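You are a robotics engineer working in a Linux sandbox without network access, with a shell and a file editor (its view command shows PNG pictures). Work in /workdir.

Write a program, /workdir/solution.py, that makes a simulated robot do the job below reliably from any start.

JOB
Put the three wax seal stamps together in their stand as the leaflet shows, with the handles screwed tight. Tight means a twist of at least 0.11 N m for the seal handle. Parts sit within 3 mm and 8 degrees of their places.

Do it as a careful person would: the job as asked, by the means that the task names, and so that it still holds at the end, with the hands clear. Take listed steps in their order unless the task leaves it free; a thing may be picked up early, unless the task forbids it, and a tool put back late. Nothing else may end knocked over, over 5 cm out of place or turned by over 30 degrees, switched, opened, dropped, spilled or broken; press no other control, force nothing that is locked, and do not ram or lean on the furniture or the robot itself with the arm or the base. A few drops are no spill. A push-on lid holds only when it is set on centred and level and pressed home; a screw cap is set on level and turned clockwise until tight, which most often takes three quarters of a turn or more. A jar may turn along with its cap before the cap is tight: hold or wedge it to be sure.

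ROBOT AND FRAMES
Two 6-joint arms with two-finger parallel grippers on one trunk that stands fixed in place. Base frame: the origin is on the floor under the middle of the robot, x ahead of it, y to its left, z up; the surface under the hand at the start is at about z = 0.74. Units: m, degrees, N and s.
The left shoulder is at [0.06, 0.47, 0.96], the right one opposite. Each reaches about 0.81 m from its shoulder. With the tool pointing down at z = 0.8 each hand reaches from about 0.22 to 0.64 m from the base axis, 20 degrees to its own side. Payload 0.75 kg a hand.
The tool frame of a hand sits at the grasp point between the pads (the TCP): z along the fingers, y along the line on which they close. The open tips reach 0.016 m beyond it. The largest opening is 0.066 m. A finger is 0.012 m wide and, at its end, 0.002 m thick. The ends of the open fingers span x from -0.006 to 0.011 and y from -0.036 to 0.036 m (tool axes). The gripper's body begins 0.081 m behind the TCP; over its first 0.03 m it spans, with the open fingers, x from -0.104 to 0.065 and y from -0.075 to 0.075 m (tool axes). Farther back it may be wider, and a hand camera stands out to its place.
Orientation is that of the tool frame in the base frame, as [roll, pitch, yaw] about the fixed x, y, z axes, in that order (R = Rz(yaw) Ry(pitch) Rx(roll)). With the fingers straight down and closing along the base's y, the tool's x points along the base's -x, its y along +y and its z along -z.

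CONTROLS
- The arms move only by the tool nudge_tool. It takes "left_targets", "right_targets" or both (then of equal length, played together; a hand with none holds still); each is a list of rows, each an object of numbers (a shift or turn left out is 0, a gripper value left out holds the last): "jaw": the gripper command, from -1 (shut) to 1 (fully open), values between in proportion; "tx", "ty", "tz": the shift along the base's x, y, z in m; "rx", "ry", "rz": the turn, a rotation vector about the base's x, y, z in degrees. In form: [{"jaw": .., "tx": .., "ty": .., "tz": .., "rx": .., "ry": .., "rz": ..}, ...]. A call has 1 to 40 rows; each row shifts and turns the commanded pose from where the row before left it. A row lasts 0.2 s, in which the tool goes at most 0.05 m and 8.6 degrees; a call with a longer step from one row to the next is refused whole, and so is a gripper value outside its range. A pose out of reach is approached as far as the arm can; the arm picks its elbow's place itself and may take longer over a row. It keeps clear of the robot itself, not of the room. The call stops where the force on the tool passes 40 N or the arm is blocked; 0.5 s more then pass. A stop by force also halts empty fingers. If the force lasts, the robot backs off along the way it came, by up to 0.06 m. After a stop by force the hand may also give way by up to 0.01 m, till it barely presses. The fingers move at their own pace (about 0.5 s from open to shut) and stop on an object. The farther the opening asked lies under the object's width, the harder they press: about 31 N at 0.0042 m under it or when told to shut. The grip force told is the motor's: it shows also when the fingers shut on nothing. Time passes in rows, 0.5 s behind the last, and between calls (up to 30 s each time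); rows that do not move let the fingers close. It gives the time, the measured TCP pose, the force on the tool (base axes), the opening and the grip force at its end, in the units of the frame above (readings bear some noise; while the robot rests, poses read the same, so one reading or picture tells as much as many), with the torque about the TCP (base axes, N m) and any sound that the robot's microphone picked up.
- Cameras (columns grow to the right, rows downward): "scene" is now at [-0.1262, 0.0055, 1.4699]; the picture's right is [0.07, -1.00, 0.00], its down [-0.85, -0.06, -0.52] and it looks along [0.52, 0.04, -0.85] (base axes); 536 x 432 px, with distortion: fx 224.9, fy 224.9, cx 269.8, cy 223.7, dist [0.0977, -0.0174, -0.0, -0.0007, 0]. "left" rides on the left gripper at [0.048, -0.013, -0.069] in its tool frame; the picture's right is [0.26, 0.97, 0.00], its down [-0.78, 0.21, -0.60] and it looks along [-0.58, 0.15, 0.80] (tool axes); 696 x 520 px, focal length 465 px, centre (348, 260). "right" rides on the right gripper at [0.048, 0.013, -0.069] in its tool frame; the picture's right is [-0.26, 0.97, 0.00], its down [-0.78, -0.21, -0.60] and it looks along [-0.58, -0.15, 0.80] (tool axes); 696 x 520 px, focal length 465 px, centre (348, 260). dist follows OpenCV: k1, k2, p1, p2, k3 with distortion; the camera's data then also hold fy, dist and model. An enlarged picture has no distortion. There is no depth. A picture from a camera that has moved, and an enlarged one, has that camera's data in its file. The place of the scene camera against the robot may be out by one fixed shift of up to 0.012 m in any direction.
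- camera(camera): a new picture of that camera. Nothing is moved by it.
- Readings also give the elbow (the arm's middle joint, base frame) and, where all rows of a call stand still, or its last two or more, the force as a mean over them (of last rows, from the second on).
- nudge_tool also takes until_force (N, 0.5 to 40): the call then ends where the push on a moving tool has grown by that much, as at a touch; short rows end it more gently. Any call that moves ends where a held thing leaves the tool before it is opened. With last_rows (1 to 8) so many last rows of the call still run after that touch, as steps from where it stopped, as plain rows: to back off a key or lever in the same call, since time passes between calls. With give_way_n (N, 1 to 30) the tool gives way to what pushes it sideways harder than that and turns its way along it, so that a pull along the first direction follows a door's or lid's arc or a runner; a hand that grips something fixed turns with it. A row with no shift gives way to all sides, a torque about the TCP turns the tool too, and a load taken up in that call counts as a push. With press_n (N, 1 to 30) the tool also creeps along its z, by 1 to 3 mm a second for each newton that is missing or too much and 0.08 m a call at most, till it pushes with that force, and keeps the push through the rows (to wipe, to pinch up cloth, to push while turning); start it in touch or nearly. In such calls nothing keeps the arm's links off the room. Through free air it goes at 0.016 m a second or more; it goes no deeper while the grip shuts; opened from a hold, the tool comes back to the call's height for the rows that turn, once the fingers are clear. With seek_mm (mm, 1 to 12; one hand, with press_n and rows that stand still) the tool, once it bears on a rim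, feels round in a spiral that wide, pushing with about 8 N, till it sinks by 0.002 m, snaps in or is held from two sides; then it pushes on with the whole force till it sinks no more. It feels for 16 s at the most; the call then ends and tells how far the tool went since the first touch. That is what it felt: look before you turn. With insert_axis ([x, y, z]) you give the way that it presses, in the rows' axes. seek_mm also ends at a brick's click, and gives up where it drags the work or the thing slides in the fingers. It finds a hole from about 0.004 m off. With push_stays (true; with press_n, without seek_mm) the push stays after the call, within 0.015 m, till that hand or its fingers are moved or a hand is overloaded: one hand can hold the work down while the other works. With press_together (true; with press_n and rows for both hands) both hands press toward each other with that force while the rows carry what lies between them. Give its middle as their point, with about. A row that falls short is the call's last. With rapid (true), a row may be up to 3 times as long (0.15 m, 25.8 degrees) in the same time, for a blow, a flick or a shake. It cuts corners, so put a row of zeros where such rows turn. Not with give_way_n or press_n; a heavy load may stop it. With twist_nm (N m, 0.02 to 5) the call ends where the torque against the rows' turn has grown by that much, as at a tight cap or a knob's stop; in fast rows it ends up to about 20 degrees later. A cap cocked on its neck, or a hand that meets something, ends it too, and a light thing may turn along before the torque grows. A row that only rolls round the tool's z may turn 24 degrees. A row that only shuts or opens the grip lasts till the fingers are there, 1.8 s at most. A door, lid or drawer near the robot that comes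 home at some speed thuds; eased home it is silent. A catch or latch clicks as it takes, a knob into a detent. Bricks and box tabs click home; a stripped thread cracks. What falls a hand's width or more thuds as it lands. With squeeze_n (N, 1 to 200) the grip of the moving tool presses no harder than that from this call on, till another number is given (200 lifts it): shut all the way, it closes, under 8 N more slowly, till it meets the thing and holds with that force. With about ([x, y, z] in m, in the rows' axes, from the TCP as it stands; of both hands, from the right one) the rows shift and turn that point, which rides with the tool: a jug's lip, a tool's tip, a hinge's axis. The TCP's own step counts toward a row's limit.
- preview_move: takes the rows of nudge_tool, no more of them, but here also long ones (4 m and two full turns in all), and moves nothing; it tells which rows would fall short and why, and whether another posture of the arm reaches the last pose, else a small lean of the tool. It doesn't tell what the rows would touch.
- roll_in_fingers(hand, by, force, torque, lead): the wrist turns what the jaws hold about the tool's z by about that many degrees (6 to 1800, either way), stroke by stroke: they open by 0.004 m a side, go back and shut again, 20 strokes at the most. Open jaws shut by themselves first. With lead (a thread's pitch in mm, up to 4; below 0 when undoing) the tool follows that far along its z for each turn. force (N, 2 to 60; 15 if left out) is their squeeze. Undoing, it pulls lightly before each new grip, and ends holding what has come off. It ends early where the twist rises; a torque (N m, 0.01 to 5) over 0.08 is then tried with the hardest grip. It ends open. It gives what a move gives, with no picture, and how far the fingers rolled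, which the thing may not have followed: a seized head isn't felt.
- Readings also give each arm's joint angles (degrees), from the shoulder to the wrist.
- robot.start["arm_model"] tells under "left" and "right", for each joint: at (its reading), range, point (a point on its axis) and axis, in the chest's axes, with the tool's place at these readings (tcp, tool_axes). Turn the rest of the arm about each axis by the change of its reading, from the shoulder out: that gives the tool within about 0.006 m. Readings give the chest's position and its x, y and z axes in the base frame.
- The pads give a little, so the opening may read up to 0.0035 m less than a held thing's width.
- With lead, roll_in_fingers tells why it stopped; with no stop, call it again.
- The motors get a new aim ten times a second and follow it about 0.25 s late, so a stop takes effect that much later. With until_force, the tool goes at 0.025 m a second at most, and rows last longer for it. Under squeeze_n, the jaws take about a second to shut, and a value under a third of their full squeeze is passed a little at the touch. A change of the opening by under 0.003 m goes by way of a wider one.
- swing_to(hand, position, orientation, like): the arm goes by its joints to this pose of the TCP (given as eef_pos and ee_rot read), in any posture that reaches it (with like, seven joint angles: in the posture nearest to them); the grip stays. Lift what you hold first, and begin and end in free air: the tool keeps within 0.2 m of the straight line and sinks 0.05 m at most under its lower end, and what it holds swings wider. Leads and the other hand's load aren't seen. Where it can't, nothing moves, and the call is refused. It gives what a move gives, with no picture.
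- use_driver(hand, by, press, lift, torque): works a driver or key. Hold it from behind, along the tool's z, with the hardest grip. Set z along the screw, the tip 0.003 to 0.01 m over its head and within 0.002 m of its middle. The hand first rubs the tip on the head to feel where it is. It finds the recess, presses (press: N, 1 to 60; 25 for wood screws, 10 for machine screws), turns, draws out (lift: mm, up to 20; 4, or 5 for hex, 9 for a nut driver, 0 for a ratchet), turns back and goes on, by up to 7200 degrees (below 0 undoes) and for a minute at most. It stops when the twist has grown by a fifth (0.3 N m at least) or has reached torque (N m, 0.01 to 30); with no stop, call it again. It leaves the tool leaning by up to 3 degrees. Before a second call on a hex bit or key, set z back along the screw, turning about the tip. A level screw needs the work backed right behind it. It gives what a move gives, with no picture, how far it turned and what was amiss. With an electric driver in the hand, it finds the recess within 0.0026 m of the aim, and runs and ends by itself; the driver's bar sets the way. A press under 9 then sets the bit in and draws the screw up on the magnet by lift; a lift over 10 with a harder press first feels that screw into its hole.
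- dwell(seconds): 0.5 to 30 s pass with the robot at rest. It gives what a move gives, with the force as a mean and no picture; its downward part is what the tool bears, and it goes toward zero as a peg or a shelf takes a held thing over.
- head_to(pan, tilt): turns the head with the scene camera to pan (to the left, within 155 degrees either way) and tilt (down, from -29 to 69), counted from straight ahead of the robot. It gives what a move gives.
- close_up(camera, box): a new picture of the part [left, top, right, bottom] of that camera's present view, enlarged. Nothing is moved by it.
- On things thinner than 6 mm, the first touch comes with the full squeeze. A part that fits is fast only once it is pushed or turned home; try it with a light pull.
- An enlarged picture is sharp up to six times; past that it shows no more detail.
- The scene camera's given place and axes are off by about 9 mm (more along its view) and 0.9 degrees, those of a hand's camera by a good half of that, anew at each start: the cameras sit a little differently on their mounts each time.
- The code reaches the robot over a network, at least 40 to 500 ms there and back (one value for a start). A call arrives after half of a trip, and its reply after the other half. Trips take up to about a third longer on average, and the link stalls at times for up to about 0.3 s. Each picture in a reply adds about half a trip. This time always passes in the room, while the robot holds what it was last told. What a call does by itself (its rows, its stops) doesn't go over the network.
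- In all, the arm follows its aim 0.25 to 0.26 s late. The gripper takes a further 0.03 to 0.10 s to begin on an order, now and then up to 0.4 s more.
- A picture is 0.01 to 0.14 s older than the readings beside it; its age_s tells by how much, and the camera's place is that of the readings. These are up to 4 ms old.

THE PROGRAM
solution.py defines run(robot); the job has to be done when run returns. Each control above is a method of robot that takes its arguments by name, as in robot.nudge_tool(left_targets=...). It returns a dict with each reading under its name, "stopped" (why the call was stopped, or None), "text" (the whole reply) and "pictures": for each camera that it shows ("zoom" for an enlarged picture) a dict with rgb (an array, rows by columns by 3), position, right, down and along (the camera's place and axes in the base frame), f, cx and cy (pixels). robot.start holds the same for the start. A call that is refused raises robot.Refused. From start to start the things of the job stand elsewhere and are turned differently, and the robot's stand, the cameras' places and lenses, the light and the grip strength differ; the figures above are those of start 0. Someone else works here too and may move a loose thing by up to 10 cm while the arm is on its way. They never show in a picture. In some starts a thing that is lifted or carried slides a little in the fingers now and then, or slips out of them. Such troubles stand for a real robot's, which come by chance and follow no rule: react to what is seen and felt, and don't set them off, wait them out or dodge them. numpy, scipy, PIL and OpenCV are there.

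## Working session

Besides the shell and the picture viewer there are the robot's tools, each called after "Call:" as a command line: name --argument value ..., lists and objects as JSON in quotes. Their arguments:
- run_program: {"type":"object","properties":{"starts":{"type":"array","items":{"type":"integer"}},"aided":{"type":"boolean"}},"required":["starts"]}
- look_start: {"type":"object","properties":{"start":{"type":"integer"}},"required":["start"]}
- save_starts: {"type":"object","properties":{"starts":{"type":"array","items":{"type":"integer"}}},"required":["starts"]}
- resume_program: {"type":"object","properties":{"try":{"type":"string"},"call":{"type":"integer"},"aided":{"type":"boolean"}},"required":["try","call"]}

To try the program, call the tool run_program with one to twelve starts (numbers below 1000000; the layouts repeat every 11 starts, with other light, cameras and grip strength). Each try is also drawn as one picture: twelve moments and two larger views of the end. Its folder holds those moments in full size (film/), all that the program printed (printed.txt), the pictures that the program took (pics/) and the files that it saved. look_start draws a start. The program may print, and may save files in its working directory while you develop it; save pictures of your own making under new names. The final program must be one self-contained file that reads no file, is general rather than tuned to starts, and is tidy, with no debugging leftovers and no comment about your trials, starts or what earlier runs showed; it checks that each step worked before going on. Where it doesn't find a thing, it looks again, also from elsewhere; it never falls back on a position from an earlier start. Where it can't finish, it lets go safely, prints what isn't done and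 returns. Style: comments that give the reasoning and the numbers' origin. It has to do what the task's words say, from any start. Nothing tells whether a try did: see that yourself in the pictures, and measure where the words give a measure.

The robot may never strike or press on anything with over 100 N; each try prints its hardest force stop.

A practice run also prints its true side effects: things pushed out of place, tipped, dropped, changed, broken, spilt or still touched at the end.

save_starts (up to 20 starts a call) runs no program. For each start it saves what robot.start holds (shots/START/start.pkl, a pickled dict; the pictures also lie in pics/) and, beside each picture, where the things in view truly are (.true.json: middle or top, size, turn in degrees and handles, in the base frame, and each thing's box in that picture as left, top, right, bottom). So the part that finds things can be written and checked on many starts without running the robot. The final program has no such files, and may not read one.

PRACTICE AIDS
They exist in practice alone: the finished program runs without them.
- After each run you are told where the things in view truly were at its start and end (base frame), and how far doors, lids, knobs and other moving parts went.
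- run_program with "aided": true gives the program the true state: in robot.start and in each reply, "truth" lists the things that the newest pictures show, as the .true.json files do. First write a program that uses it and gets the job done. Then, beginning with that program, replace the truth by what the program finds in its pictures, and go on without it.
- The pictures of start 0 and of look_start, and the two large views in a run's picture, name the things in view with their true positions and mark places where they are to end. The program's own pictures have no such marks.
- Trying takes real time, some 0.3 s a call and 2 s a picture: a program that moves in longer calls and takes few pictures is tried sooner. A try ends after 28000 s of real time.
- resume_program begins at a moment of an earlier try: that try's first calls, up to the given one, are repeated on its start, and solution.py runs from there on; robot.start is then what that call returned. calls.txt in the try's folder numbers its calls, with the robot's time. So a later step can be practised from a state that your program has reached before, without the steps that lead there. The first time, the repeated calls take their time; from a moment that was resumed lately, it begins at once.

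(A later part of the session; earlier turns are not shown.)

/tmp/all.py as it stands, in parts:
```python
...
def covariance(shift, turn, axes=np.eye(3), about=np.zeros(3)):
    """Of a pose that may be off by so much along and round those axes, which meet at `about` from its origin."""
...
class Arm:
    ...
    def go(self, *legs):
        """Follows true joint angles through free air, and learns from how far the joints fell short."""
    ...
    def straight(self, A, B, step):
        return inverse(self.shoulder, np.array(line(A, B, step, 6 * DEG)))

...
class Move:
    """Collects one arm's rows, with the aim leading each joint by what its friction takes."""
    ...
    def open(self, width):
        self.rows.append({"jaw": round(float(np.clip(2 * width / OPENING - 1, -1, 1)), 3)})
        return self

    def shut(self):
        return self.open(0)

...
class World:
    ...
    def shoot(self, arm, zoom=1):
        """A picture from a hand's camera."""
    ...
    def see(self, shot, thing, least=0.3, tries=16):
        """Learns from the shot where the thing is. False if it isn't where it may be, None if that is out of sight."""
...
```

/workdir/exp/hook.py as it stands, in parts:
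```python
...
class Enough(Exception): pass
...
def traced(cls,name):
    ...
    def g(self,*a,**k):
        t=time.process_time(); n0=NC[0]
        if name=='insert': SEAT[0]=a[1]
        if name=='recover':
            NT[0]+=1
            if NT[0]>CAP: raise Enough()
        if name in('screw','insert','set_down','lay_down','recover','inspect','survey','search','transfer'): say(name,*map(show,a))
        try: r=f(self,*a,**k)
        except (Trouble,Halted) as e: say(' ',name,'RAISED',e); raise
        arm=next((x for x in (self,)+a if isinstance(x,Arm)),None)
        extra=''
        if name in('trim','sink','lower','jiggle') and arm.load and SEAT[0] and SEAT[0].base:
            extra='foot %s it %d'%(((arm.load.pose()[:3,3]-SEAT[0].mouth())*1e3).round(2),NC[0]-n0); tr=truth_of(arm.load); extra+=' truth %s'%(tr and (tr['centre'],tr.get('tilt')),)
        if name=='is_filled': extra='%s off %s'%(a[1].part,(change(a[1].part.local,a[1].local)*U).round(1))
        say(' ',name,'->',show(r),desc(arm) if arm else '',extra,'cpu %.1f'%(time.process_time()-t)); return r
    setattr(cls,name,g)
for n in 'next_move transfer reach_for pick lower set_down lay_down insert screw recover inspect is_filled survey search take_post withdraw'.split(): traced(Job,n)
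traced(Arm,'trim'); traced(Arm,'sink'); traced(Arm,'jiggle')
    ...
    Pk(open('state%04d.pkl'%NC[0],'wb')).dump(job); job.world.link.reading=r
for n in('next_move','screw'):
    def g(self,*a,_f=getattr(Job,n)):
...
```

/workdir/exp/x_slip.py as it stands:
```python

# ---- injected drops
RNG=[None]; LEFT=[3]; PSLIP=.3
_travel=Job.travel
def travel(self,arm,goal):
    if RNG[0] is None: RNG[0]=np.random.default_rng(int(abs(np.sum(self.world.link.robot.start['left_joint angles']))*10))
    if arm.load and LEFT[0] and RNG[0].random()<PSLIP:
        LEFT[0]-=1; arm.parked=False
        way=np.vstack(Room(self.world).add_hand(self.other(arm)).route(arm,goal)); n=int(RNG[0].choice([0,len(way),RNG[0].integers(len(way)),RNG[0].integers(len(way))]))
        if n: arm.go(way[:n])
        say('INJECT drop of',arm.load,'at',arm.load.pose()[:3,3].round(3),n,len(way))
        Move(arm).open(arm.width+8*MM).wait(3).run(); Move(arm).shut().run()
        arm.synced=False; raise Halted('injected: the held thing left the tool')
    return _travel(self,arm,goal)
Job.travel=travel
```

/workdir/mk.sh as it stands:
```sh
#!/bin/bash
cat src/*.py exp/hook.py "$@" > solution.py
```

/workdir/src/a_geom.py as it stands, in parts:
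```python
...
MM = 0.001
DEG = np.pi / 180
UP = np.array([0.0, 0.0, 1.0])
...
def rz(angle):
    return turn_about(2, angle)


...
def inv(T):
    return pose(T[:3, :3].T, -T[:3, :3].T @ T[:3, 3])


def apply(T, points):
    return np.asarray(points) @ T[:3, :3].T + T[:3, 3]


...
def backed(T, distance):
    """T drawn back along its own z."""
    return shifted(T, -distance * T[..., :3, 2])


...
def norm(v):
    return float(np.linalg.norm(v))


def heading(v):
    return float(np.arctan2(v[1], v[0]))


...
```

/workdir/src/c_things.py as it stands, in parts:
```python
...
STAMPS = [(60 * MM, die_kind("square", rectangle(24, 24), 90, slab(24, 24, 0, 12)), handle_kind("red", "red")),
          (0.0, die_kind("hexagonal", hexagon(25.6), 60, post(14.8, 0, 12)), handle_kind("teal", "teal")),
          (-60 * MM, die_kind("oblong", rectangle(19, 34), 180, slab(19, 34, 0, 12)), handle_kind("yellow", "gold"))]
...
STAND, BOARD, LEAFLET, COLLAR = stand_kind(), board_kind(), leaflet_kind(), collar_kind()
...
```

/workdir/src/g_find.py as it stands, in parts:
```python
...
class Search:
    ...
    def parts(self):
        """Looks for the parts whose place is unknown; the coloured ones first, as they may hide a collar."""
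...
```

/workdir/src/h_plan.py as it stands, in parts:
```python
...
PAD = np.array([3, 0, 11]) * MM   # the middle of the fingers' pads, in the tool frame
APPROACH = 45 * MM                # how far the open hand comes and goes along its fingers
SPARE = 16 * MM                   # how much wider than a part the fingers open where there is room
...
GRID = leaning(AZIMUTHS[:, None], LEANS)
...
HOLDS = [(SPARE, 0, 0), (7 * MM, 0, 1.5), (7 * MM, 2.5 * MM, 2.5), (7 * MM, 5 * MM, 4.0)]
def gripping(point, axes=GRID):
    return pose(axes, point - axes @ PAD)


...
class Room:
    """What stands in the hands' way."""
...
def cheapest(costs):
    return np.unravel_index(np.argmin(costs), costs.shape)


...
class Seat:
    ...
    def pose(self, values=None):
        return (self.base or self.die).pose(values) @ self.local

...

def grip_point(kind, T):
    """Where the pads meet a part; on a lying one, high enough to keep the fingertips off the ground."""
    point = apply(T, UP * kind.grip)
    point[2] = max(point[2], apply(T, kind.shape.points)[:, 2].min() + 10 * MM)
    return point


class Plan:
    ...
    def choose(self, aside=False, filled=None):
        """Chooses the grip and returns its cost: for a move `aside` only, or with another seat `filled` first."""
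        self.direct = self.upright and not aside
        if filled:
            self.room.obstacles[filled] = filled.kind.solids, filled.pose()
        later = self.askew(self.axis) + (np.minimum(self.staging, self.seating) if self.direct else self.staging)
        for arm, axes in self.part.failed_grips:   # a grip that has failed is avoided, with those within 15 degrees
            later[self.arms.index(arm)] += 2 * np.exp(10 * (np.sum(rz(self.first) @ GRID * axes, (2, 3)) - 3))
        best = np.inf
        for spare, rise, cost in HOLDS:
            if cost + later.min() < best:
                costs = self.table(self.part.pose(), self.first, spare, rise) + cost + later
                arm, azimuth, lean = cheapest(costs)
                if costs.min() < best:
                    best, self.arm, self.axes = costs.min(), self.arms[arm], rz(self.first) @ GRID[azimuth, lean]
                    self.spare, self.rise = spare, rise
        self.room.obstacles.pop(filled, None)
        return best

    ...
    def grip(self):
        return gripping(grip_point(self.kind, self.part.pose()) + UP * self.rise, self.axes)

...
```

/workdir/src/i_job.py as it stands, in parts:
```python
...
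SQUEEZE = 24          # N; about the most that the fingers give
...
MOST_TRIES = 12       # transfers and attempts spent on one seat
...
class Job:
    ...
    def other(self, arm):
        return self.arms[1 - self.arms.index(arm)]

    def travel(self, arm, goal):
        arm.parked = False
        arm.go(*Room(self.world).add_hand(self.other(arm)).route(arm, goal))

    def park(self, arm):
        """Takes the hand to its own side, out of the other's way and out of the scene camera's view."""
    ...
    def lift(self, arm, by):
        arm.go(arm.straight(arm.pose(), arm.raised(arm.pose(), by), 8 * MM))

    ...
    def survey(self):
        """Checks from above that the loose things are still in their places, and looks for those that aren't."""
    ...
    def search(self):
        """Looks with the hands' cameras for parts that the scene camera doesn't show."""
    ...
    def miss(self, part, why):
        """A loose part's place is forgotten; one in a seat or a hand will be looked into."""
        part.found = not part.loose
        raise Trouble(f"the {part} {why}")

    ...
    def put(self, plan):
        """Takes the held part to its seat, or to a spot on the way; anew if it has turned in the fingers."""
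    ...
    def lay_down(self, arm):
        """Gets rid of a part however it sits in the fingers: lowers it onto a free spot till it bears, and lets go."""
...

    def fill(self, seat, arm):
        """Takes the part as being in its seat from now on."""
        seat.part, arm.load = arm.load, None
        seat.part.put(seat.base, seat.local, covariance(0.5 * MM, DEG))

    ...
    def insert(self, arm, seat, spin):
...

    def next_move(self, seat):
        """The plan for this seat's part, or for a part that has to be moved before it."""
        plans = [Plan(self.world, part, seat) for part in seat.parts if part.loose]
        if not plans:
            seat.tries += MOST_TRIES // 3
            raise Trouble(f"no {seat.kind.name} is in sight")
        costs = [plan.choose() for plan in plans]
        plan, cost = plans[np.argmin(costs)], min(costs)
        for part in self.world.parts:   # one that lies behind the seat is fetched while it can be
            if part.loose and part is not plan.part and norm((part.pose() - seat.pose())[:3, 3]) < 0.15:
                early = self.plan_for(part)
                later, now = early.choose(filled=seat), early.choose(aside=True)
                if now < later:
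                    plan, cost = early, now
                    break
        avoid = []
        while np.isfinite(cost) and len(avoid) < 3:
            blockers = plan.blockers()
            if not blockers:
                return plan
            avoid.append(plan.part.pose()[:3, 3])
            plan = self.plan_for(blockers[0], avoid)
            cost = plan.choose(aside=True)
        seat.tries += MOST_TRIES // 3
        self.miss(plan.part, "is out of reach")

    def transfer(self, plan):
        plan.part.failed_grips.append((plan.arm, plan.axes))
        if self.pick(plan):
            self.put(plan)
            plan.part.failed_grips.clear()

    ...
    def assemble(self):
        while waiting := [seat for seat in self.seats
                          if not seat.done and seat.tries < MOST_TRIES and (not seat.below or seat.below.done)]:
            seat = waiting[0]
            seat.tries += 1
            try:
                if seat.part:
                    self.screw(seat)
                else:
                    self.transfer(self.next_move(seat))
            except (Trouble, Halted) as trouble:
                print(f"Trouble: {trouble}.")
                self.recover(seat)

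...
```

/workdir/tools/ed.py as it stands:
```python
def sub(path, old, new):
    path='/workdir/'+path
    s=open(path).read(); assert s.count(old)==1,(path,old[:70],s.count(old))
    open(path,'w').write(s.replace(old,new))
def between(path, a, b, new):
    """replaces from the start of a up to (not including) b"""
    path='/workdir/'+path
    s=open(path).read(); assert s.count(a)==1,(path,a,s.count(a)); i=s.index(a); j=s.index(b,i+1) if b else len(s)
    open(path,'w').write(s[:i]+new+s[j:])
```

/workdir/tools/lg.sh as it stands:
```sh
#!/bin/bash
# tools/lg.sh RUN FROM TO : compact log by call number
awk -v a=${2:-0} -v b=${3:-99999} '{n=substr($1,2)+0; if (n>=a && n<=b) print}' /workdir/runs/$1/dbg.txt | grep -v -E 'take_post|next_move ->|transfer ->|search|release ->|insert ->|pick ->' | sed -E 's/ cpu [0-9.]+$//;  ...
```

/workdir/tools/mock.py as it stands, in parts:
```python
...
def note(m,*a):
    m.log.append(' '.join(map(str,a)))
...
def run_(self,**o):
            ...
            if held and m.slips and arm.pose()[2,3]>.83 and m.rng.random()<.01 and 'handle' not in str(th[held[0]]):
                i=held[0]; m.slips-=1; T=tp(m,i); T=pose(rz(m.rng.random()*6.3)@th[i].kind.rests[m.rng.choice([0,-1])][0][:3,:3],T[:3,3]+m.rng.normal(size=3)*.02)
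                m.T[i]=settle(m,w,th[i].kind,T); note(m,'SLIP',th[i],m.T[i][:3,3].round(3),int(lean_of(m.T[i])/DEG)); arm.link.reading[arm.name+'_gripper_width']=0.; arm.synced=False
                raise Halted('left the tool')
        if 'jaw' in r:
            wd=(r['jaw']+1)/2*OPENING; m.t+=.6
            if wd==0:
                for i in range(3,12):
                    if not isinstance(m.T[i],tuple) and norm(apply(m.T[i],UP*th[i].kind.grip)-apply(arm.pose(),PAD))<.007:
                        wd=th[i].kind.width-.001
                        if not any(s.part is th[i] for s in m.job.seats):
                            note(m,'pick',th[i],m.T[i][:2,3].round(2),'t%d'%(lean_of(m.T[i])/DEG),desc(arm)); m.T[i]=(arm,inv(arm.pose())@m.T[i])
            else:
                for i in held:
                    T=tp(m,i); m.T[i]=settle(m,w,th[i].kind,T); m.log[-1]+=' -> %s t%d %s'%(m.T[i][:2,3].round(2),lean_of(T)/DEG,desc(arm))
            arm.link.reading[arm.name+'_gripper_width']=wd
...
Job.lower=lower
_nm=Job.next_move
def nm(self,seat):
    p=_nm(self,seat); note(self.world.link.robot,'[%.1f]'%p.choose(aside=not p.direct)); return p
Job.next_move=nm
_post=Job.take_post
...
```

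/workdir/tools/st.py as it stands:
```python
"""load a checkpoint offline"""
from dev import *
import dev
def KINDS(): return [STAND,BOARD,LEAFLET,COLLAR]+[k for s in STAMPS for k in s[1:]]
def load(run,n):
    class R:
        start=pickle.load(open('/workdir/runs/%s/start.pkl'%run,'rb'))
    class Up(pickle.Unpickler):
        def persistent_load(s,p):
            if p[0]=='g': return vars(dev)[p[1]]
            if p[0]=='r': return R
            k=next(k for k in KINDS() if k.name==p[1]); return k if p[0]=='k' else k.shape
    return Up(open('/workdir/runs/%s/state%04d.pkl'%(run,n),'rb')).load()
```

```bash
cd /workdir && ls runs/028_start48/film; python3 - <<'E'
from PIL import Image
im=Image.open('/workdir/runs/028_start48/film.png'); print(im.size)
E
```

```text
00_0s.png
01_44s.png
02_99s.png
03_142s.png
04_204s.png
05_330s.png
06_457s.png
07_712s.png
08_780s.png
09_861s.png
10_1016s.png
11_1114s.png
(1280, 1000)
```

View /workdir/runs/028_start48/film/11_1114s.png

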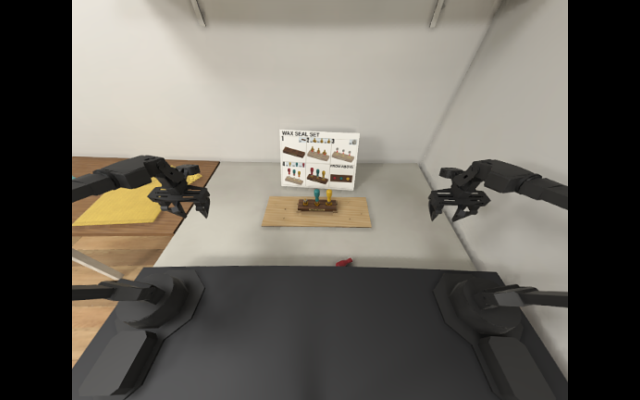

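```bash
cd /workdir && grep -h -i "meet the robot" -r runs/0[12]*/dbg.txt runs/0[12]*/calls.txt 2>/dev/null | cut -c1-300 | head -5
```

```text
(no output)
```

```bash
cd /workdir && cp -r src src_028
python3 - <<'E'
import sys; sys.path.insert(0,'tools')
from ed import *
sub('src/h_plan.py','''def grip_point(kind, T):
    """Where the pads meet a part; on a lying one, high enough to keep the fingertips off the ground."""
    point = apply(T, UP * kind.grip)
    point[2] = max(point[2], apply(T, kind.shape.points)[:, 2].min() + 10 * MM)
    return point
''','''def grip_point(kind, T, height=None):
    """Where the pads meet a part; on a lying one, high enough to keep the fingertips off the ground."""
    point = apply(T, UP * (height or kind.grip))
    point[2] = max(point[2], apply(T, kind.shape.points)[:, 2].min() + 10 * MM)
    return point


def shunned(part, arm, axes):
    """The cost of grips that lie within some 15 degrees of one that has failed."""
    return sum(2 * np.exp(10 * (np.sum(axes * failed, (-2, -1)) - 3)) for by, failed in part.failed_grips if by is arm)


def any_grip(world, part):
    """The roomiest grip on a thick stretch of the part, whatever can be done with it afterwards: its cost,
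    the arm, the tool's axes, the opening, and how far up the part's axis it is."""
    around, beside, T, grips = Room(world), Room(world, part), part.pose(), []
    askew = (np.arcsin(GRID[..., 1] @ T[:3, 2]) / (30 * DEG)) ** 2
    for arm, (height, half_width) in itertools.product(world.arms, part.kind.solids[:, 2:4]):
        if half_width > 8 * MM:
            tools = gripping(grip_point(part.kind, T, height))
            closing = askew + shunned(part, arm, GRID) + beside.costs(arm, tools, 2 * half_width, 0)
            for spare, risk in ((1.6 * SPARE, 0), (SPARE, 1), (SPARE / 2, 3)):
                costs = closing + risk + around.costs(arm, tools, 2 * half_width + spare)
                grips.append((costs.min(), arm, GRID[cheapest(costs)], 2 * half_width + spare, height))
    return min(grips, key=lambda grip: grip[0])
''')
sub('src/h_plan.py','''        for arm, axes in self.part.failed_grips:   # a grip that has failed is avoided, with those within 15 degrees
            later[self.arms.index(arm)] += 2 * np.exp(10 * (np.sum(rz(self.first) @ GRID * axes, (2, 3)) - 3))
        best = np.inf
        for spare, rise, cost in HOLDS:
''','''        for k, arm in enumerate(self.arms):
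            later[k] += shunned(self.part, arm, rz(self.first) @ GRID)
        best = np.inf
        for spare, rise, cost in HOLDS[:-1] if self.lying else HOLDS:   # the last would pinch a lying part's very top
''')
sub('src/i_job.py','''    def fill(self, seat, arm):''','''    def fetch(self, part):
        """The last resort for a part that defies the planned grips: it is taken wherever the fingers have room,
        even if the hand's camera can't make out how it lies, and laid down in the open."""
        world = self.world
        cost, arm, axes, opening, height = any_grip(world, part)
        if not np.isfinite(cost):
            self.miss(part, "is out of reach")

        def goal():
            return gripping(grip_point(part.kind, part.pose(), height), axes)

        part.failed_grips.append((arm, axes))
        self.park(self.other(arm))
        Move(arm).open(opening).run()
        self.travel(arm, backed(goal(), APPROACH))
        for gap in (APPROACH - 15 * MM, 0):
            shot = world.shoot(arm)
            for thing in (self.stand, part):
                world.see(shot, thing)
            arm.go(arm.straight(arm.pose(), backed(goal(), gap), 8 * MM))
        Move(arm).shut().run(squeeze_n=SQUEEZE)
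        if arm.width < 3 * MM:
            self.miss(part, "isn't in the fingers")
        part.put(arm, inv(arm.pose()) @ part.pose(), covariance(5 * MM, 20 * DEG))
        arm.load = part
        self.lift(arm, 25 * MM)
        self.lay_down(arm)
        part.failed_grips.clear()
        self.survey()
        self.search()

    def fill(self, seat, arm):''')
sub('src/i_job.py','''    def next_move(self, seat):
        """The plan for this seat's part, or for a part that has to be moved before it."""''','''    def bring(self, seat):
        """Brings this seat's part a step nearer, or moves a part that has to go before it."""''')
sub('src/i_job.py','''        while np.isfinite(cost) and len(avoid) < 3:
            blockers = plan.blockers()
            if not blockers:
                return plan
''','''        while np.isfinite(cost) and len(avoid) < 3 and len(plan.part.failed_grips) % 3 < 2:
            blockers = plan.blockers()
            if not blockers:
                return self.transfer(plan)
''')
sub('src/i_job.py','''        seat.tries += MOST_TRIES // 3
        self.miss(plan.part, "is out of reach")
''','''        self.fetch(plan.part)
''')
sub('src/i_job.py','self.transfer(self.next_move(seat))','self.bring(seat)')
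E
cat > /tmp/t1.py <<'E'
import sys,time; sys.path.insert(0,'/workdir/tools')
from st import *
for run,n,k in (('028_start48',338,6),('028_start36',64,0),('028_start36',89,0),('028_start36',220,0),('028_start36',246,0),('028_start54',191,1),('028_start54',214,1),('028_start54',124,2)):
    j=load(run,n); w=j.world; p=w.parts[k]; T=p.pose(); t=time.time()
    c,arm,axes,op,h=any_grip(w,p)
    az=heading(-np.cross(UP,axes[:,1])); lean=np.arctan2(axes[:,2]@[np.cos(az),np.sin(az),0],-axes[2,2])
    print(run,n,p,T[:3,3].round(3).tolist(),T[:3,2],'cost %.1f'%c,arm.name,'az %.0f lean %.0f askew %.0f op %.0f h %.0f  %.1fs'%(az/DEG,lean/DEG,np.arcsin(axes[:,1]@T[:3,2])/DEG,op*1e3,h*1e3,time.time()-t))
E
python3 /tmp/t1.py
```

```text
028_start48 338 red handle [0.247, -0.131, 0.753] [-0.47  0.88  0.08] cost 4.9 right az -30 lean -20 askew 32 op 44 h 14  2.2s
028_start36 64 square die [0.571, -0.071, 0.789] [-0.58 -0.7  -0.42] cost 0.0 right az 52 lean 25 askew 2 op 50 h 6  0.1s
028_start36 89 square die [0.527, -0.048, 0.759] [ 0.51 -0.86 -0.03] cost 4.2 left az -45 lean 40 askew -15 op 50 h 6  0.3s
028_start36 220 square die [0.527, -0.048, 0.759] [ 0.5  -0.86 -0.03] cost 0.6 left az -45 lean 40 askew -15 op 50 h 6  0.5s
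028_start36 246 square die [0.529, -0.047, 0.76] [ 0.45 -0.87 -0.23] cost 0.7 left az -45 lean 40 askew -17 op 50 h 6  0.4s
028_start54 191 hexagonal die [0.619, -0.078, 0.755] [-0.45  0.26  0.86] cost 1.5 right az 15 lean 35 askew 22 op 55 h 6  0.2s
028_start54 214 hexagonal die [0.619, -0.074, 0.754] [-0.43 -0.08  0.9 ] cost 3.3 right az 23 lean 35 askew 5 op 55 h 6  0.2s
028_start54 124 oblong die [0.5, -0.087, 0.757] [-0.99  0.05 -0.09] cost 4.4 right az -0 lean 5 askew 3 op 45 h 6  0.7s
```

```bash
cd /workdir && python3 - <<'E'
import sys; sys.path.insert(0,'tools')
from ed import *
sub('src/h_plan.py','''    for arm, (height, half_width) in itertools.product(world.arms, part.kind.solids[:, 2:4]):
        if half_width > 8 * MM:
            tools = gripping(grip_point(part.kind, T, height))
            closing = askew + shunned(part, arm, GRID) + beside.costs(arm, tools, 2 * half_width, 0)
            for spare, risk in ((1.6 * SPARE, 0), (SPARE, 1), (SPARE / 2, 3)):
                costs = closing + risk + around.costs(arm, tools, 2 * half_width + spare)
                grips.append((costs.min(), arm, GRID[cheapest(costs)], 2 * half_width + spare, height))
''','''    for arm, solid in itertools.product(world.arms, part.kind.solids):
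        height, width = solid[2], 2 * solid[3:5].max()
        if width >= COLLAR.width:
            tools = gripping(grip_point(part.kind, T, height))
            closing = askew + shunned(part, arm, GRID) + beside.costs(arm, tools, width, 0)
            for spare, risk in ((1.5 * SPARE, 0), (SPARE, 1), (SPARE / 2, 3)):
                costs = closing + risk + around.costs(arm, tools, width + spare)
                grips.append((costs.min(), arm, GRID[cheapest(costs)], width + spare, height))
''')
sub('src/i_job.py','''        if arm.width < 3 * MM:
            self.miss(part, "isn't in the fingers")
        part.put(arm, inv''','''        if arm.width < 8 * MM:   # nothing, or no more than one of the board's pegs
            self.miss(part, "isn't in the fingers")
        part.put(arm, inv''')
sub('exp/hook.py',"for n in 'next_move transfer","for n in 'bring fetch transfer")
sub('exp/hook.py',"for n in('next_move','screw'):","for n in('bring','screw'):")
sub('exp/hook.py',"'search','transfer'): say","'search','transfer','fetch'): say")
sub('tools/mock.py','''_nm=Job.next_move
def nm(self,seat):
    p=_nm(self,seat); note(self.world.link.robot,'[%.1f]'%p.choose(aside=not p.direct)); return p
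Job.next_move=nm''','''_nm=Job.transfer
def nm(self,p):
    note(self.world.link.robot,'[%.1f]'%p.choose(aside=not p.direct)); return _nm(self,p)
Job.transfer=nm
_fe=Job.fetch
def fe(self,p):
    note(self.world.link.robot,'FETCH',p,'%.1f'%any_grip(self.world,p)[0]); return _fe(self,p)
Job.fetch=fe''')
sub('tools/mock.py',"norm(apply(m.T[i],UP*th[i].kind.grip)-apply(arm.pose(),PAD))<.007:","min(norm(apply(m.T[i],UP*h)-apply(arm.pose(),PAD)) for h in [th[i].kind.grip,*th[i].kind.solids[:,2]])<.007:")
sub('tools/mock.py',"wd=th[i].kind.width-.001","wd=th[i].kind.width-.001+.01*('fetch' in [f.name for f in traceback.extract_stack()])")
sub('tools/lg.sh',"next_move ->","bring ->")
E
python3 /tmp/t1.py; python3 -c "
import sys; sys.path.insert(0,'tools')
from dev import *
print([(k.name,[float(2*s[3:5].max())>=COLLAR.width for s in k.solids]) for k in [COLLAR,STAMPS[0][1],STAMPS[0][2]]])"; cat mk.sh; ls exp
```

```text
028_start48 338 red handle [0.247, -0.131, 0.753] [-0.47  0.88  0.08] cost 5.5 right az -30 lean -20 askew 32 op 42 h 14  1.9s
028_start36 64 square die [0.571, -0.071, 0.789] [-0.58 -0.7  -0.42] cost 0.0 right az 52 lean 25 askew 2 op 48 h 6  0.1s
028_start36 89 square die [0.527, -0.048, 0.759] [ 0.51 -0.86 -0.03] cost 4.0 left az -45 lean 40 askew -15 op 48 h 6  0.3s
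028_start36 220 square die [0.527, -0.048, 0.759] [ 0.5  -0.86 -0.03] cost 0.6 left az -45 lean 40 askew -15 op 48 h 6  0.5s
028_start36 246 square die [0.529, -0.047, 0.76] [ 0.45 -0.87 -0.23] cost 0.6 left az -45 lean 40 askew -17 op 48 h 6  0.4s
028_start54 191 hexagonal die [0.619, -0.078, 0.755] [-0.45  0.26  0.86] cost 1.4 right az 15 lean 35 askew 22 op 54 h 6  0.2s
028_start54 214 hexagonal die [0.619, -0.074, 0.754] [-0.43 -0.08  0.9 ] cost 3.2 right az 23 lean 35 askew 5 op 54 h 6  0.2s
028_start54 124 oblong die [0.5, -0.087, 0.757] [-0.99  0.05 -0.09] cost 5.9 right az -0 lean 5 askew 3 op 50 h 6  0.8s
[('collar', [True]), ('square die', [True, False, False]), ('red handle', [True, True])]
#!/bin/bash
cat src/*.py exp/hook.py "$@" > solution.py
base.py
e10.py
e21.py
e22.py
e23.py
e3.py
e3b.py
e4.py
e5.py
e6.py
e7.py
e8.py
e9.py
hook.py
hook_old.py
lib6.py
x_begin.py
x_slip.py
```

```bash
cd /workdir && python3 - <<'E'
import sys; sys.path.insert(0,'tools')
from ed import *
sub('src/h_plan.py',"        if width >= COLLAR.width:\n","        if width > 17 * MM:   # all but a die's boss and stud\n")
E
cat > exp/x_res.py <<'E'

# ---- resume, stop once the given seat is done
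_bring=Job.bring
def bring(self,seat):
    if self.seats[UNTIL].done: raise Enough()
    return _bring(self,seat)
Job.bring=bring
E
echo "RESUME=('028_start36',64); UNTIL=0" > /tmp/r.py; ./mk.sh exp/x_res.py /tmp/r.py; sed -n 62,67p runs/028_start36/calls.txt | cut -c1-120
```

```text
62 94.0 s close_up
63 94.2 s close_up
64 94.4 s close_up
65 100.9 s nudge_tool
66 107.2 s nudge_tool
67 107.3 s camera
```

Call:
resume_program --try "028_start36" --call 64 --aided true

```text
start 36: the program ran to its end; ended at 247 s after 89 calls; force stops 0; side effects: none; picture: runs/029_start36/film.png
truly, at the start (base frame, m): square seal die middle [0.62, -0.265, 0.77], turned 174.0 degrees; seal collar middle [0.661, 0.12, 0.755], turned 162.0 degrees; hexagonal seal die middle [0.565, -0.248, 0.77], turned 43.0 degrees; seal collar middle [0.447, 0.098, 0.748], turned 89.0 degrees; oblong seal die middle [0.488, 0.232, 0.77], turned -146.0 degrees; seal collar middle [0.479, 0.038, 0.755], turned 15.0 degrees; seal handle middle [0.695, -0.19, 0.755], turned 95.0 degrees; seal handle middle [0.548, 0.269, 0.776], turned -19.0 degrees; seal handle middle [0.383, 0.001, 0.776], turned 29.0 degrees; seal project board middle [0.565, -0.03, 0.748], turned -90.0 degrees; seal stand middle [0.59, -0.03, 0.76], turned -90.0 degrees
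truly, at the end (base frame, m): square seal die middle [0.589, 0.03, 0.786], turned -178.0 degrees; seal collar middle [0.661, 0.12, 0.755], turned 162.0 degrees; hexagonal seal die middle [0.565, -0.248, 0.77], turned 43.0 degrees; seal collar middle [0.447, 0.098, 0.748], turned 89.0 degrees; oblong seal die middle [0.488, 0.232, 0.77], turned -146.0 degrees; seal collar middle [0.479, 0.038, 0.755], turned 15.0 degrees; seal handle middle [0.695, -0.19, 0.755], turned 95.0 degrees; seal handle middle [0.548, 0.269, 0.776], turned -19.0 degrees; seal handle middle [0.383, 0.001, 0.776], turned 29.0 degrees; seal stand middle [0.59, -0.03, 0.76], turned -90.0 degrees; seal project board middle [0.565, -0.03, 0.748], turned -90.0 degrees; wax seal leaflet middle [0.83, -0.052, 0.873], turned -81.0 degrees
ENOUGH
sim 247 s, 153 calls, 27 pictures, cpu 20
```

```bash
cd /workdir; tools/lg.sh 029_start36 | grep -v -E ' s (collar|.*handle|oblong die|hex die|stand)|stand s|collar s0|inspect|survey' | cut -c1-170 | head -50;  echo "RESUME=('028_start54',191); UNTIL=2" > /tmp/r.py; ./mk.sh exp/x_res.py /tmp/r.py
```

```text
[64 0s] transfer plan square die [0.571, -0.071, 0.789] t115 direct False hold 7 2.5
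[67 104s] #1 r square die s0.76 n 202 sur 6.7 d [0.1 1.4 -4.8 1.7 2.6 -0.3] err [-0.9 -2.4 -1.2] tilt 115/115 yaw 47/49.0
[67 104s] reach_for -> False r [528.5 -132.3 812.2] az58 l61 bend90 w15.0 F[3 3 4.] M[-0.28 0.05 -0.11] 
[67 104s] fetch square die
[70 116s] #5 r square die s0.62 n 224 sur 2.6 d [-0.3 -0.6 -0.1 0.8 -0.5 -0.3] err [-0.8 -3.6 -0.8] tilt 115/115 yaw 47/49.0
[72 118s] #7 r square die s0.63 n 256 sur 0.7 d [0.1 0.1 -0.1 0.5 -0.4 -0.1] err [-0.9 -3.7 -0.9] tilt 115/115 yaw 47/49.0
[75 124s] lay_down right
[92 143s] sink -> None r [301.1 64.2 765.7] az83 l15 bend54 w23.2 F[-6 -12 8.] M[0.07 -0.11 -0.02] 
[94 146s] withdraw -> None r [301.4 52.9 807.4] az83 l15 bend57 w39.3 F[9 17 -6.] M[0.23 -0.09 -0.05] 
[94 146s] lay_down -> None r [301.4 52.9 807.4] az83 l15 bend57 w39.3 F[9 17 -6.] M[0.23 -0.09 -0.05] 
[108 152s] #17 s square die s0.57 n 139 sur 0.1 d [0.2 0.1 -0.6 0 0.4 0.4] err [-1.1 -2.4 0.3] tilt 106/106 yaw 84/83.0
[108 152s] fetch -> None 
[108 152s] transfer plan square die [0.302, 0.068, 0.755] t106 direct False hold 16 0.0
[111 167s] #18 r square die s0.48 n 153 sur 1.1 d [-1.6 1 0.4 -0.7 0.1 1.4] err [-2.3 -1.8 1.2] tilt 106/106 yaw 86/83.0
[111 167s] see None #19 r yellow handle s0.00 n 0 sur 0.0 d [0 0 0 0 0 0.] 
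[113 170s] #20 r square die s0.67 n 275 sur 1.7 d [0.2 0.1 0.3 0 -0.4 -1.1] err [-2.5 -1.7 1.3] tilt 106/106 yaw 84/83.0
[113 170s] reach_for -> True r [297.4 29.9 759.4] az-89 l-30 bend78 w24.0 F[-6 -10 6.] M[-0.17 0.17 0.2] 
[118 183s] #21 r square die s0.75 n 246 sur 1.0 d [0.1 0.1 -0.2 1.3 1.3 -1.3] err [-3.2 -2.5 1.4] tilt 19/20 yaw 156/157.0
[118 183s] set_down right .
[120 187s] lower -> None r [378.8 -122 783.4] az157 l54 bend49 w6.5 F[-13 -10 12.] M[-0.1 0.35 0.23] 
[122 190s] withdraw -> None r [413.1 -136.3 808.3] az157 l53 bend39 w23.5 F[-19 -9 4.] M[0.15 -0.19 -0.23] 
[123 190s] #22 r square die s0.61 n 212 sur 2.8 d [0 2.8 0.5 -0.8 -0.4 0.6] err [-2.4 0.3 0.2] tilt 1/0 yaw 158/159.0
[123 190s] set_down -> None r [413.7 -136.8 808.1] az157 l53 bend39 w23.5 F[-19 -9 4.] M[0.15 -0.19 -0.23] 
[123 190s] transfer plan square die [0.38, -0.12, 0.74] t1 direct True hold 16 0.0
[127 206s] #23 l square die s0.67 n 244 sur 9.9 d [0.9 -4.3 0.7 1 1.4 -0.5] err [-1.6 -2.7 0.4] yaw 158/159.0
[127 206s] see None #24 l yellow handle s0.00 n 0 sur 0.0 d [0 0 0 0 0 0.] 
[129 210s] #25 l square die s0.65 n 336 sur 3.5 d [0.1 -0.4 0.7 0.7 0.9 0.1] err [-1 -3.7 0.4] yaw 158/159.0
[129 210s] reach_for -> True l [378.3 -119.8 783.4] az-60 l35 bend46 w24.3 F[-12 19 4.] M[-0.22 -0.16 -0.02] 
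[133 217s] #26 l square die s0.61 n 279 sur 1.4 d [0 0 1.1 0.4 1.2 -0.2] err [1.9 -6.7 -0.4] tilt 1/0 yaw 179/-179.0
[133 217s] insert left seat square die .
[137 226s] #28 l square die s0.62 n 278 sur 0.2 d [-0.1 0 0.1 -0.3 0.1 0.2] err [2.9 -5.2 -0.2] tilt 0/1 yaw 180/-179.0
[138 226s] #31 r square die s0.63 n 309 sur 4.2 d [-0.8 0.8 0.5 -0.7 -0.5 0.6] err [2.3 -4.9 -0.1] tilt 0/1 yaw 180/-179.0
[142 232s] trim -> None l [588.4 27.1 819.4] az-38 l37 bend39 w6.5 F[-5 4 -1.] M[-0.13 -0.21 0.01] foot [0.84 -0.89 8.04] it 4 truth ([0.59, 0.03, 0.8], 2)
[147 236s] sink -> None l [587.1 27.6 805.7] az-38 l36 bend39 w6.5 F[-3 2 6.] M[-0.09 -0.09 0.] foot [-0.75 0.04 -5.75] it 5 truth ([0.589, 0.031, 0.786], 1)
[148 236s] #33 r square die s0.58 n 227 sur 1.3 d [0.4 0.7 -0.5 -0.3 0.5 0.1] err [1.5 -5.7 -0.2] tilt 1/1 yaw 180/-178.0
[149 238s] lower -> None l [588 27.1 804.7] az-38 l36 bend39 w6.5 F[-7 5 8.] M[-0.21 -0.27 -0.05] foot [0.35 -0.76 -6.84] it 1 truth ([0.59, 0.03, 0.786], 0)
[151 242s] withdraw -> None l [567.7 47.3 836.8] az-37 l36 bend51 w24.5 F[19 -14 -5.] M[0.11 0.17 0.] 
[153 247s] #35 r square die s0.54 n 309 sur 0.4 d [0.3 0.5 -0.6 -0.7 0.8 -0.2] err [2.7 -4.6 -0.8] tilt 1/0 yaw -1/-178.0
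[153 247s] is_filled -> True square die off [0 0 0 -0.1 0.1 -0.1]
```

Call:
resume_program --try "028_start54" --call 191 --aided true

```text
start 54: the program ran to its end; ended at 459 s after 85 calls; force stops 0; side effects: none; picture: runs/030_start54/film.png
truly, at the start (base frame, m): square seal die middle [0.381, -0.197, 0.761], turned 126.0 degrees; seal collar middle [0.399, 0.076, 0.748], turned 87.0 degrees; hexagonal seal die middle [0.606, -0.084, 0.77], turned 104.0 degrees; seal collar middle [0.595, 0.153, 0.755], turned -110.0 degrees; oblong seal die middle [0.416, 0.236, 0.761], turned -100.0 degrees; seal collar middle [0.542, -0.225, 0.755], turned -77.0 degrees; seal handle middle [0.572, -0.281, 0.785], turned 169.0 degrees; seal handle middle [0.521, 0.176, 0.785], turned -109.0 degrees; seal handle middle [0.353, -0.278, 0.776], turned 11.0 degrees; seal stand middle [0.54, -0.08, 0.76], turned -90.0 degrees; seal project board middle [0.515, -0.08, 0.748], turned -90.0 degrees; wax seal leaflet middle [0.792, -0.094, 0.873], turned -93.0 degrees
truly, at the end (base frame, m): square seal die middle [0.54, -0.021, 0.786], turned -179.0 degrees; seal collar middle [0.399, 0.076, 0.748], turned 87.0 degrees; hexagonal seal die middle [0.539, -0.081, 0.786], turned -88.0 degrees; oblong seal die middle [0.54, -0.14, 0.786], turned 90.0 degrees; seal collar middle [0.542, -0.225, 0.755], turned -77.0 degrees; seal handle middle [0.572, -0.281, 0.785], turned 169.0 degrees; seal handle middle [0.521, 0.176, 0.785], turned -109.0 degrees; seal handle middle [0.353, -0.278, 0.776], turned 11.0 degrees; seal stand middle [0.539, -0.081, 0.76], turned -90.0 degrees; seal project board middle [0.515, -0.08, 0.748], turned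 -90.0 degrees; wax seal leaflet middle [0.792, -0.094, 0.873], turned -93.0 degrees
ENOUGH
sim 459 s, 276 calls, 22 pictures, cpu 14
```

```bash
cd /workdir && tools/lg.sh 030_start54 | grep -E 'transfer plan|fetch|RAISED|r hex|lay_down|sink' | cut -c1-150 | head -24;  echo "RESUME=('028_start48',338); UNTIL=7" > /tmp/r.py; cat >> /tmp/r.py <<'E'
def screw(self,seat): raise Enough()
Job.screw=screw
E
./mk.sh exp/x_res.py /tmp/r.py
```

```text
[191 0s] fetch hex die
[194 322s] see None #2 r hex die s0.18 n 271 sur 2.1 d [-0.3 -0.8 0.6 0.9 -0.4 0.2] 
[196 324s] see False #4 r hex die s0.15 n 309 sur 1.8 d [-1.7 -1.1 1.4 -0.3 -0.6 -1.1] 
[199 330s] lay_down right
[213 347s] sink -> None r [302.9 144.8 770.2] az90 l31 bend40 w29.0 F[-7 -13 4.] M[0.12 -0.14 -0.07] 
[215 350s] lay_down -> None r [303.7 121.4 808.6] az90 l31 bend50 w44.8 F[10 21 -5.] M[-0.33 0.1 0.16] 
[225 356s] fetch -> None 
[225 356s] transfer plan hex die [0.301, 0.142, 0.753] t106 direct False hold 7 2.5
[242 398s] transfer plan hex die [0.313, -0.078, 0.739] t0 direct True hold 16 0.0
[246 413s] #18 r hex die s0.70 n 213 sur 3.9 d [1.2 2.5 -1.4 -0.7 -0.2 -0.] err [2.3 6.1 -0.9] yaw -121/-31.0
[248 416s] #19 r hex die s0.69 n 328 sur 3.7 d [0.1 0.1 -0.8 -1.2 0.1 0.] err [2.5 6.5 -1.] yaw -121/-31.0
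[252 424s] #20 r hex die s0.62 n 278 sur 1.7 d [-0.1 -0.5 -1.2 -0.6 1.5 -0.3] err [4 4.6 -1.6] tilt 2/0 yaw 180/-90.0
[256 433s] #22 r hex die s0.62 n 272 sur 0.2 d [0.2 0 -0.3 0 0.1 0.1] err [4 5.7 -2.6] tilt 0/2 yaw -180/-89.0
[270 447s] sink -> None r [541.8 -76.2 807.5] az22 l22 bend48 w6.4 F[0 0 5.] M[-0.01 -0.06 -0.08] foot [0.09 -0.87 -6.77] it 6 truth ([0.538, -0.081, 
```

Call:
resume_program --try "028_start48" --call 338 --aided true

```text
start 48: the program ran to its end; ended at 968 s after 105 calls; force stops 0; side effects: none; picture: runs/031_start48/film.png
truly, at the start (base frame, m): square seal die middle [0.476, 0.341, 0.761], turned -168.0 degrees; seal collar middle [0.438, 0.26, 0.755], turned 54.0 degrees; hexagonal seal die middle [0.631, -0.16, 0.765], turned -112.0 degrees; seal collar middle [0.508, -0.132, 0.755], turned 17.0 degrees; oblong seal die middle [0.59, 0.185, 0.77], turned 74.0 degrees; seal collar middle [0.383, 0.066, 0.746], turned -170.0 degrees; seal handle middle [0.535, -0.281, 0.754], turned -3.0 degrees; seal handle middle [0.354, 0.202, 0.776], turned 101.0 degrees; seal handle middle [0.305, -0.149, 0.776], turned -104.0 degrees; seal project board middle [0.515, 0.02, 0.748], turned -90.0 degrees; seal stand middle [0.54, 0.02, 0.76], turned -90.0 degrees
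truly, at the end (base frame, m): square seal die middle [0.541, 0.08, 0.786], turned 179.0 degrees; seal collar middle [0.542, 0.079, 0.792], turned 28.0 degrees; hexagonal seal die middle [0.54, 0.02, 0.786], turned 25.0 degrees; seal collar middle [0.539, 0.02, 0.792], turned 58.0 degrees; oblong seal die middle [0.539, -0.04, 0.786], turned 90.0 degrees; seal collar middle [0.539, -0.04, 0.792], turned -171.0 degrees; seal handle middle [0.541, 0.08, 0.84], turned -173.0 degrees; seal handle middle [0.54, 0.02, 0.835], turned 37.0 degrees; seal handle middle [0.305, -0.149, 0.776], turned -104.0 degrees; seal stand middle [0.54, 0.02, 0.76], turned -90.0 degrees; seal project board middle [0.515, 0.02, 0.748], turned -90.0 degrees; wax seal leaflet middle [0.786, 0.018, 0.873], turned -94.0 degrees
ENOUGH
sim 968 s, 443 calls, 26 pictures, cpu 15
```

```bash
cd /workdir; sed -i 's/CAP=10/CAP=16/' exp/hook.py; ./mk.sh exp/x_slip.py; python3 -m py_compile solution.py; rm -rf __pycache__; du -sh runs; df -h /workdir | tail -1
```

```text
3.1G	runs
/dev/vda        252G  4.7G   77G   6% /
```

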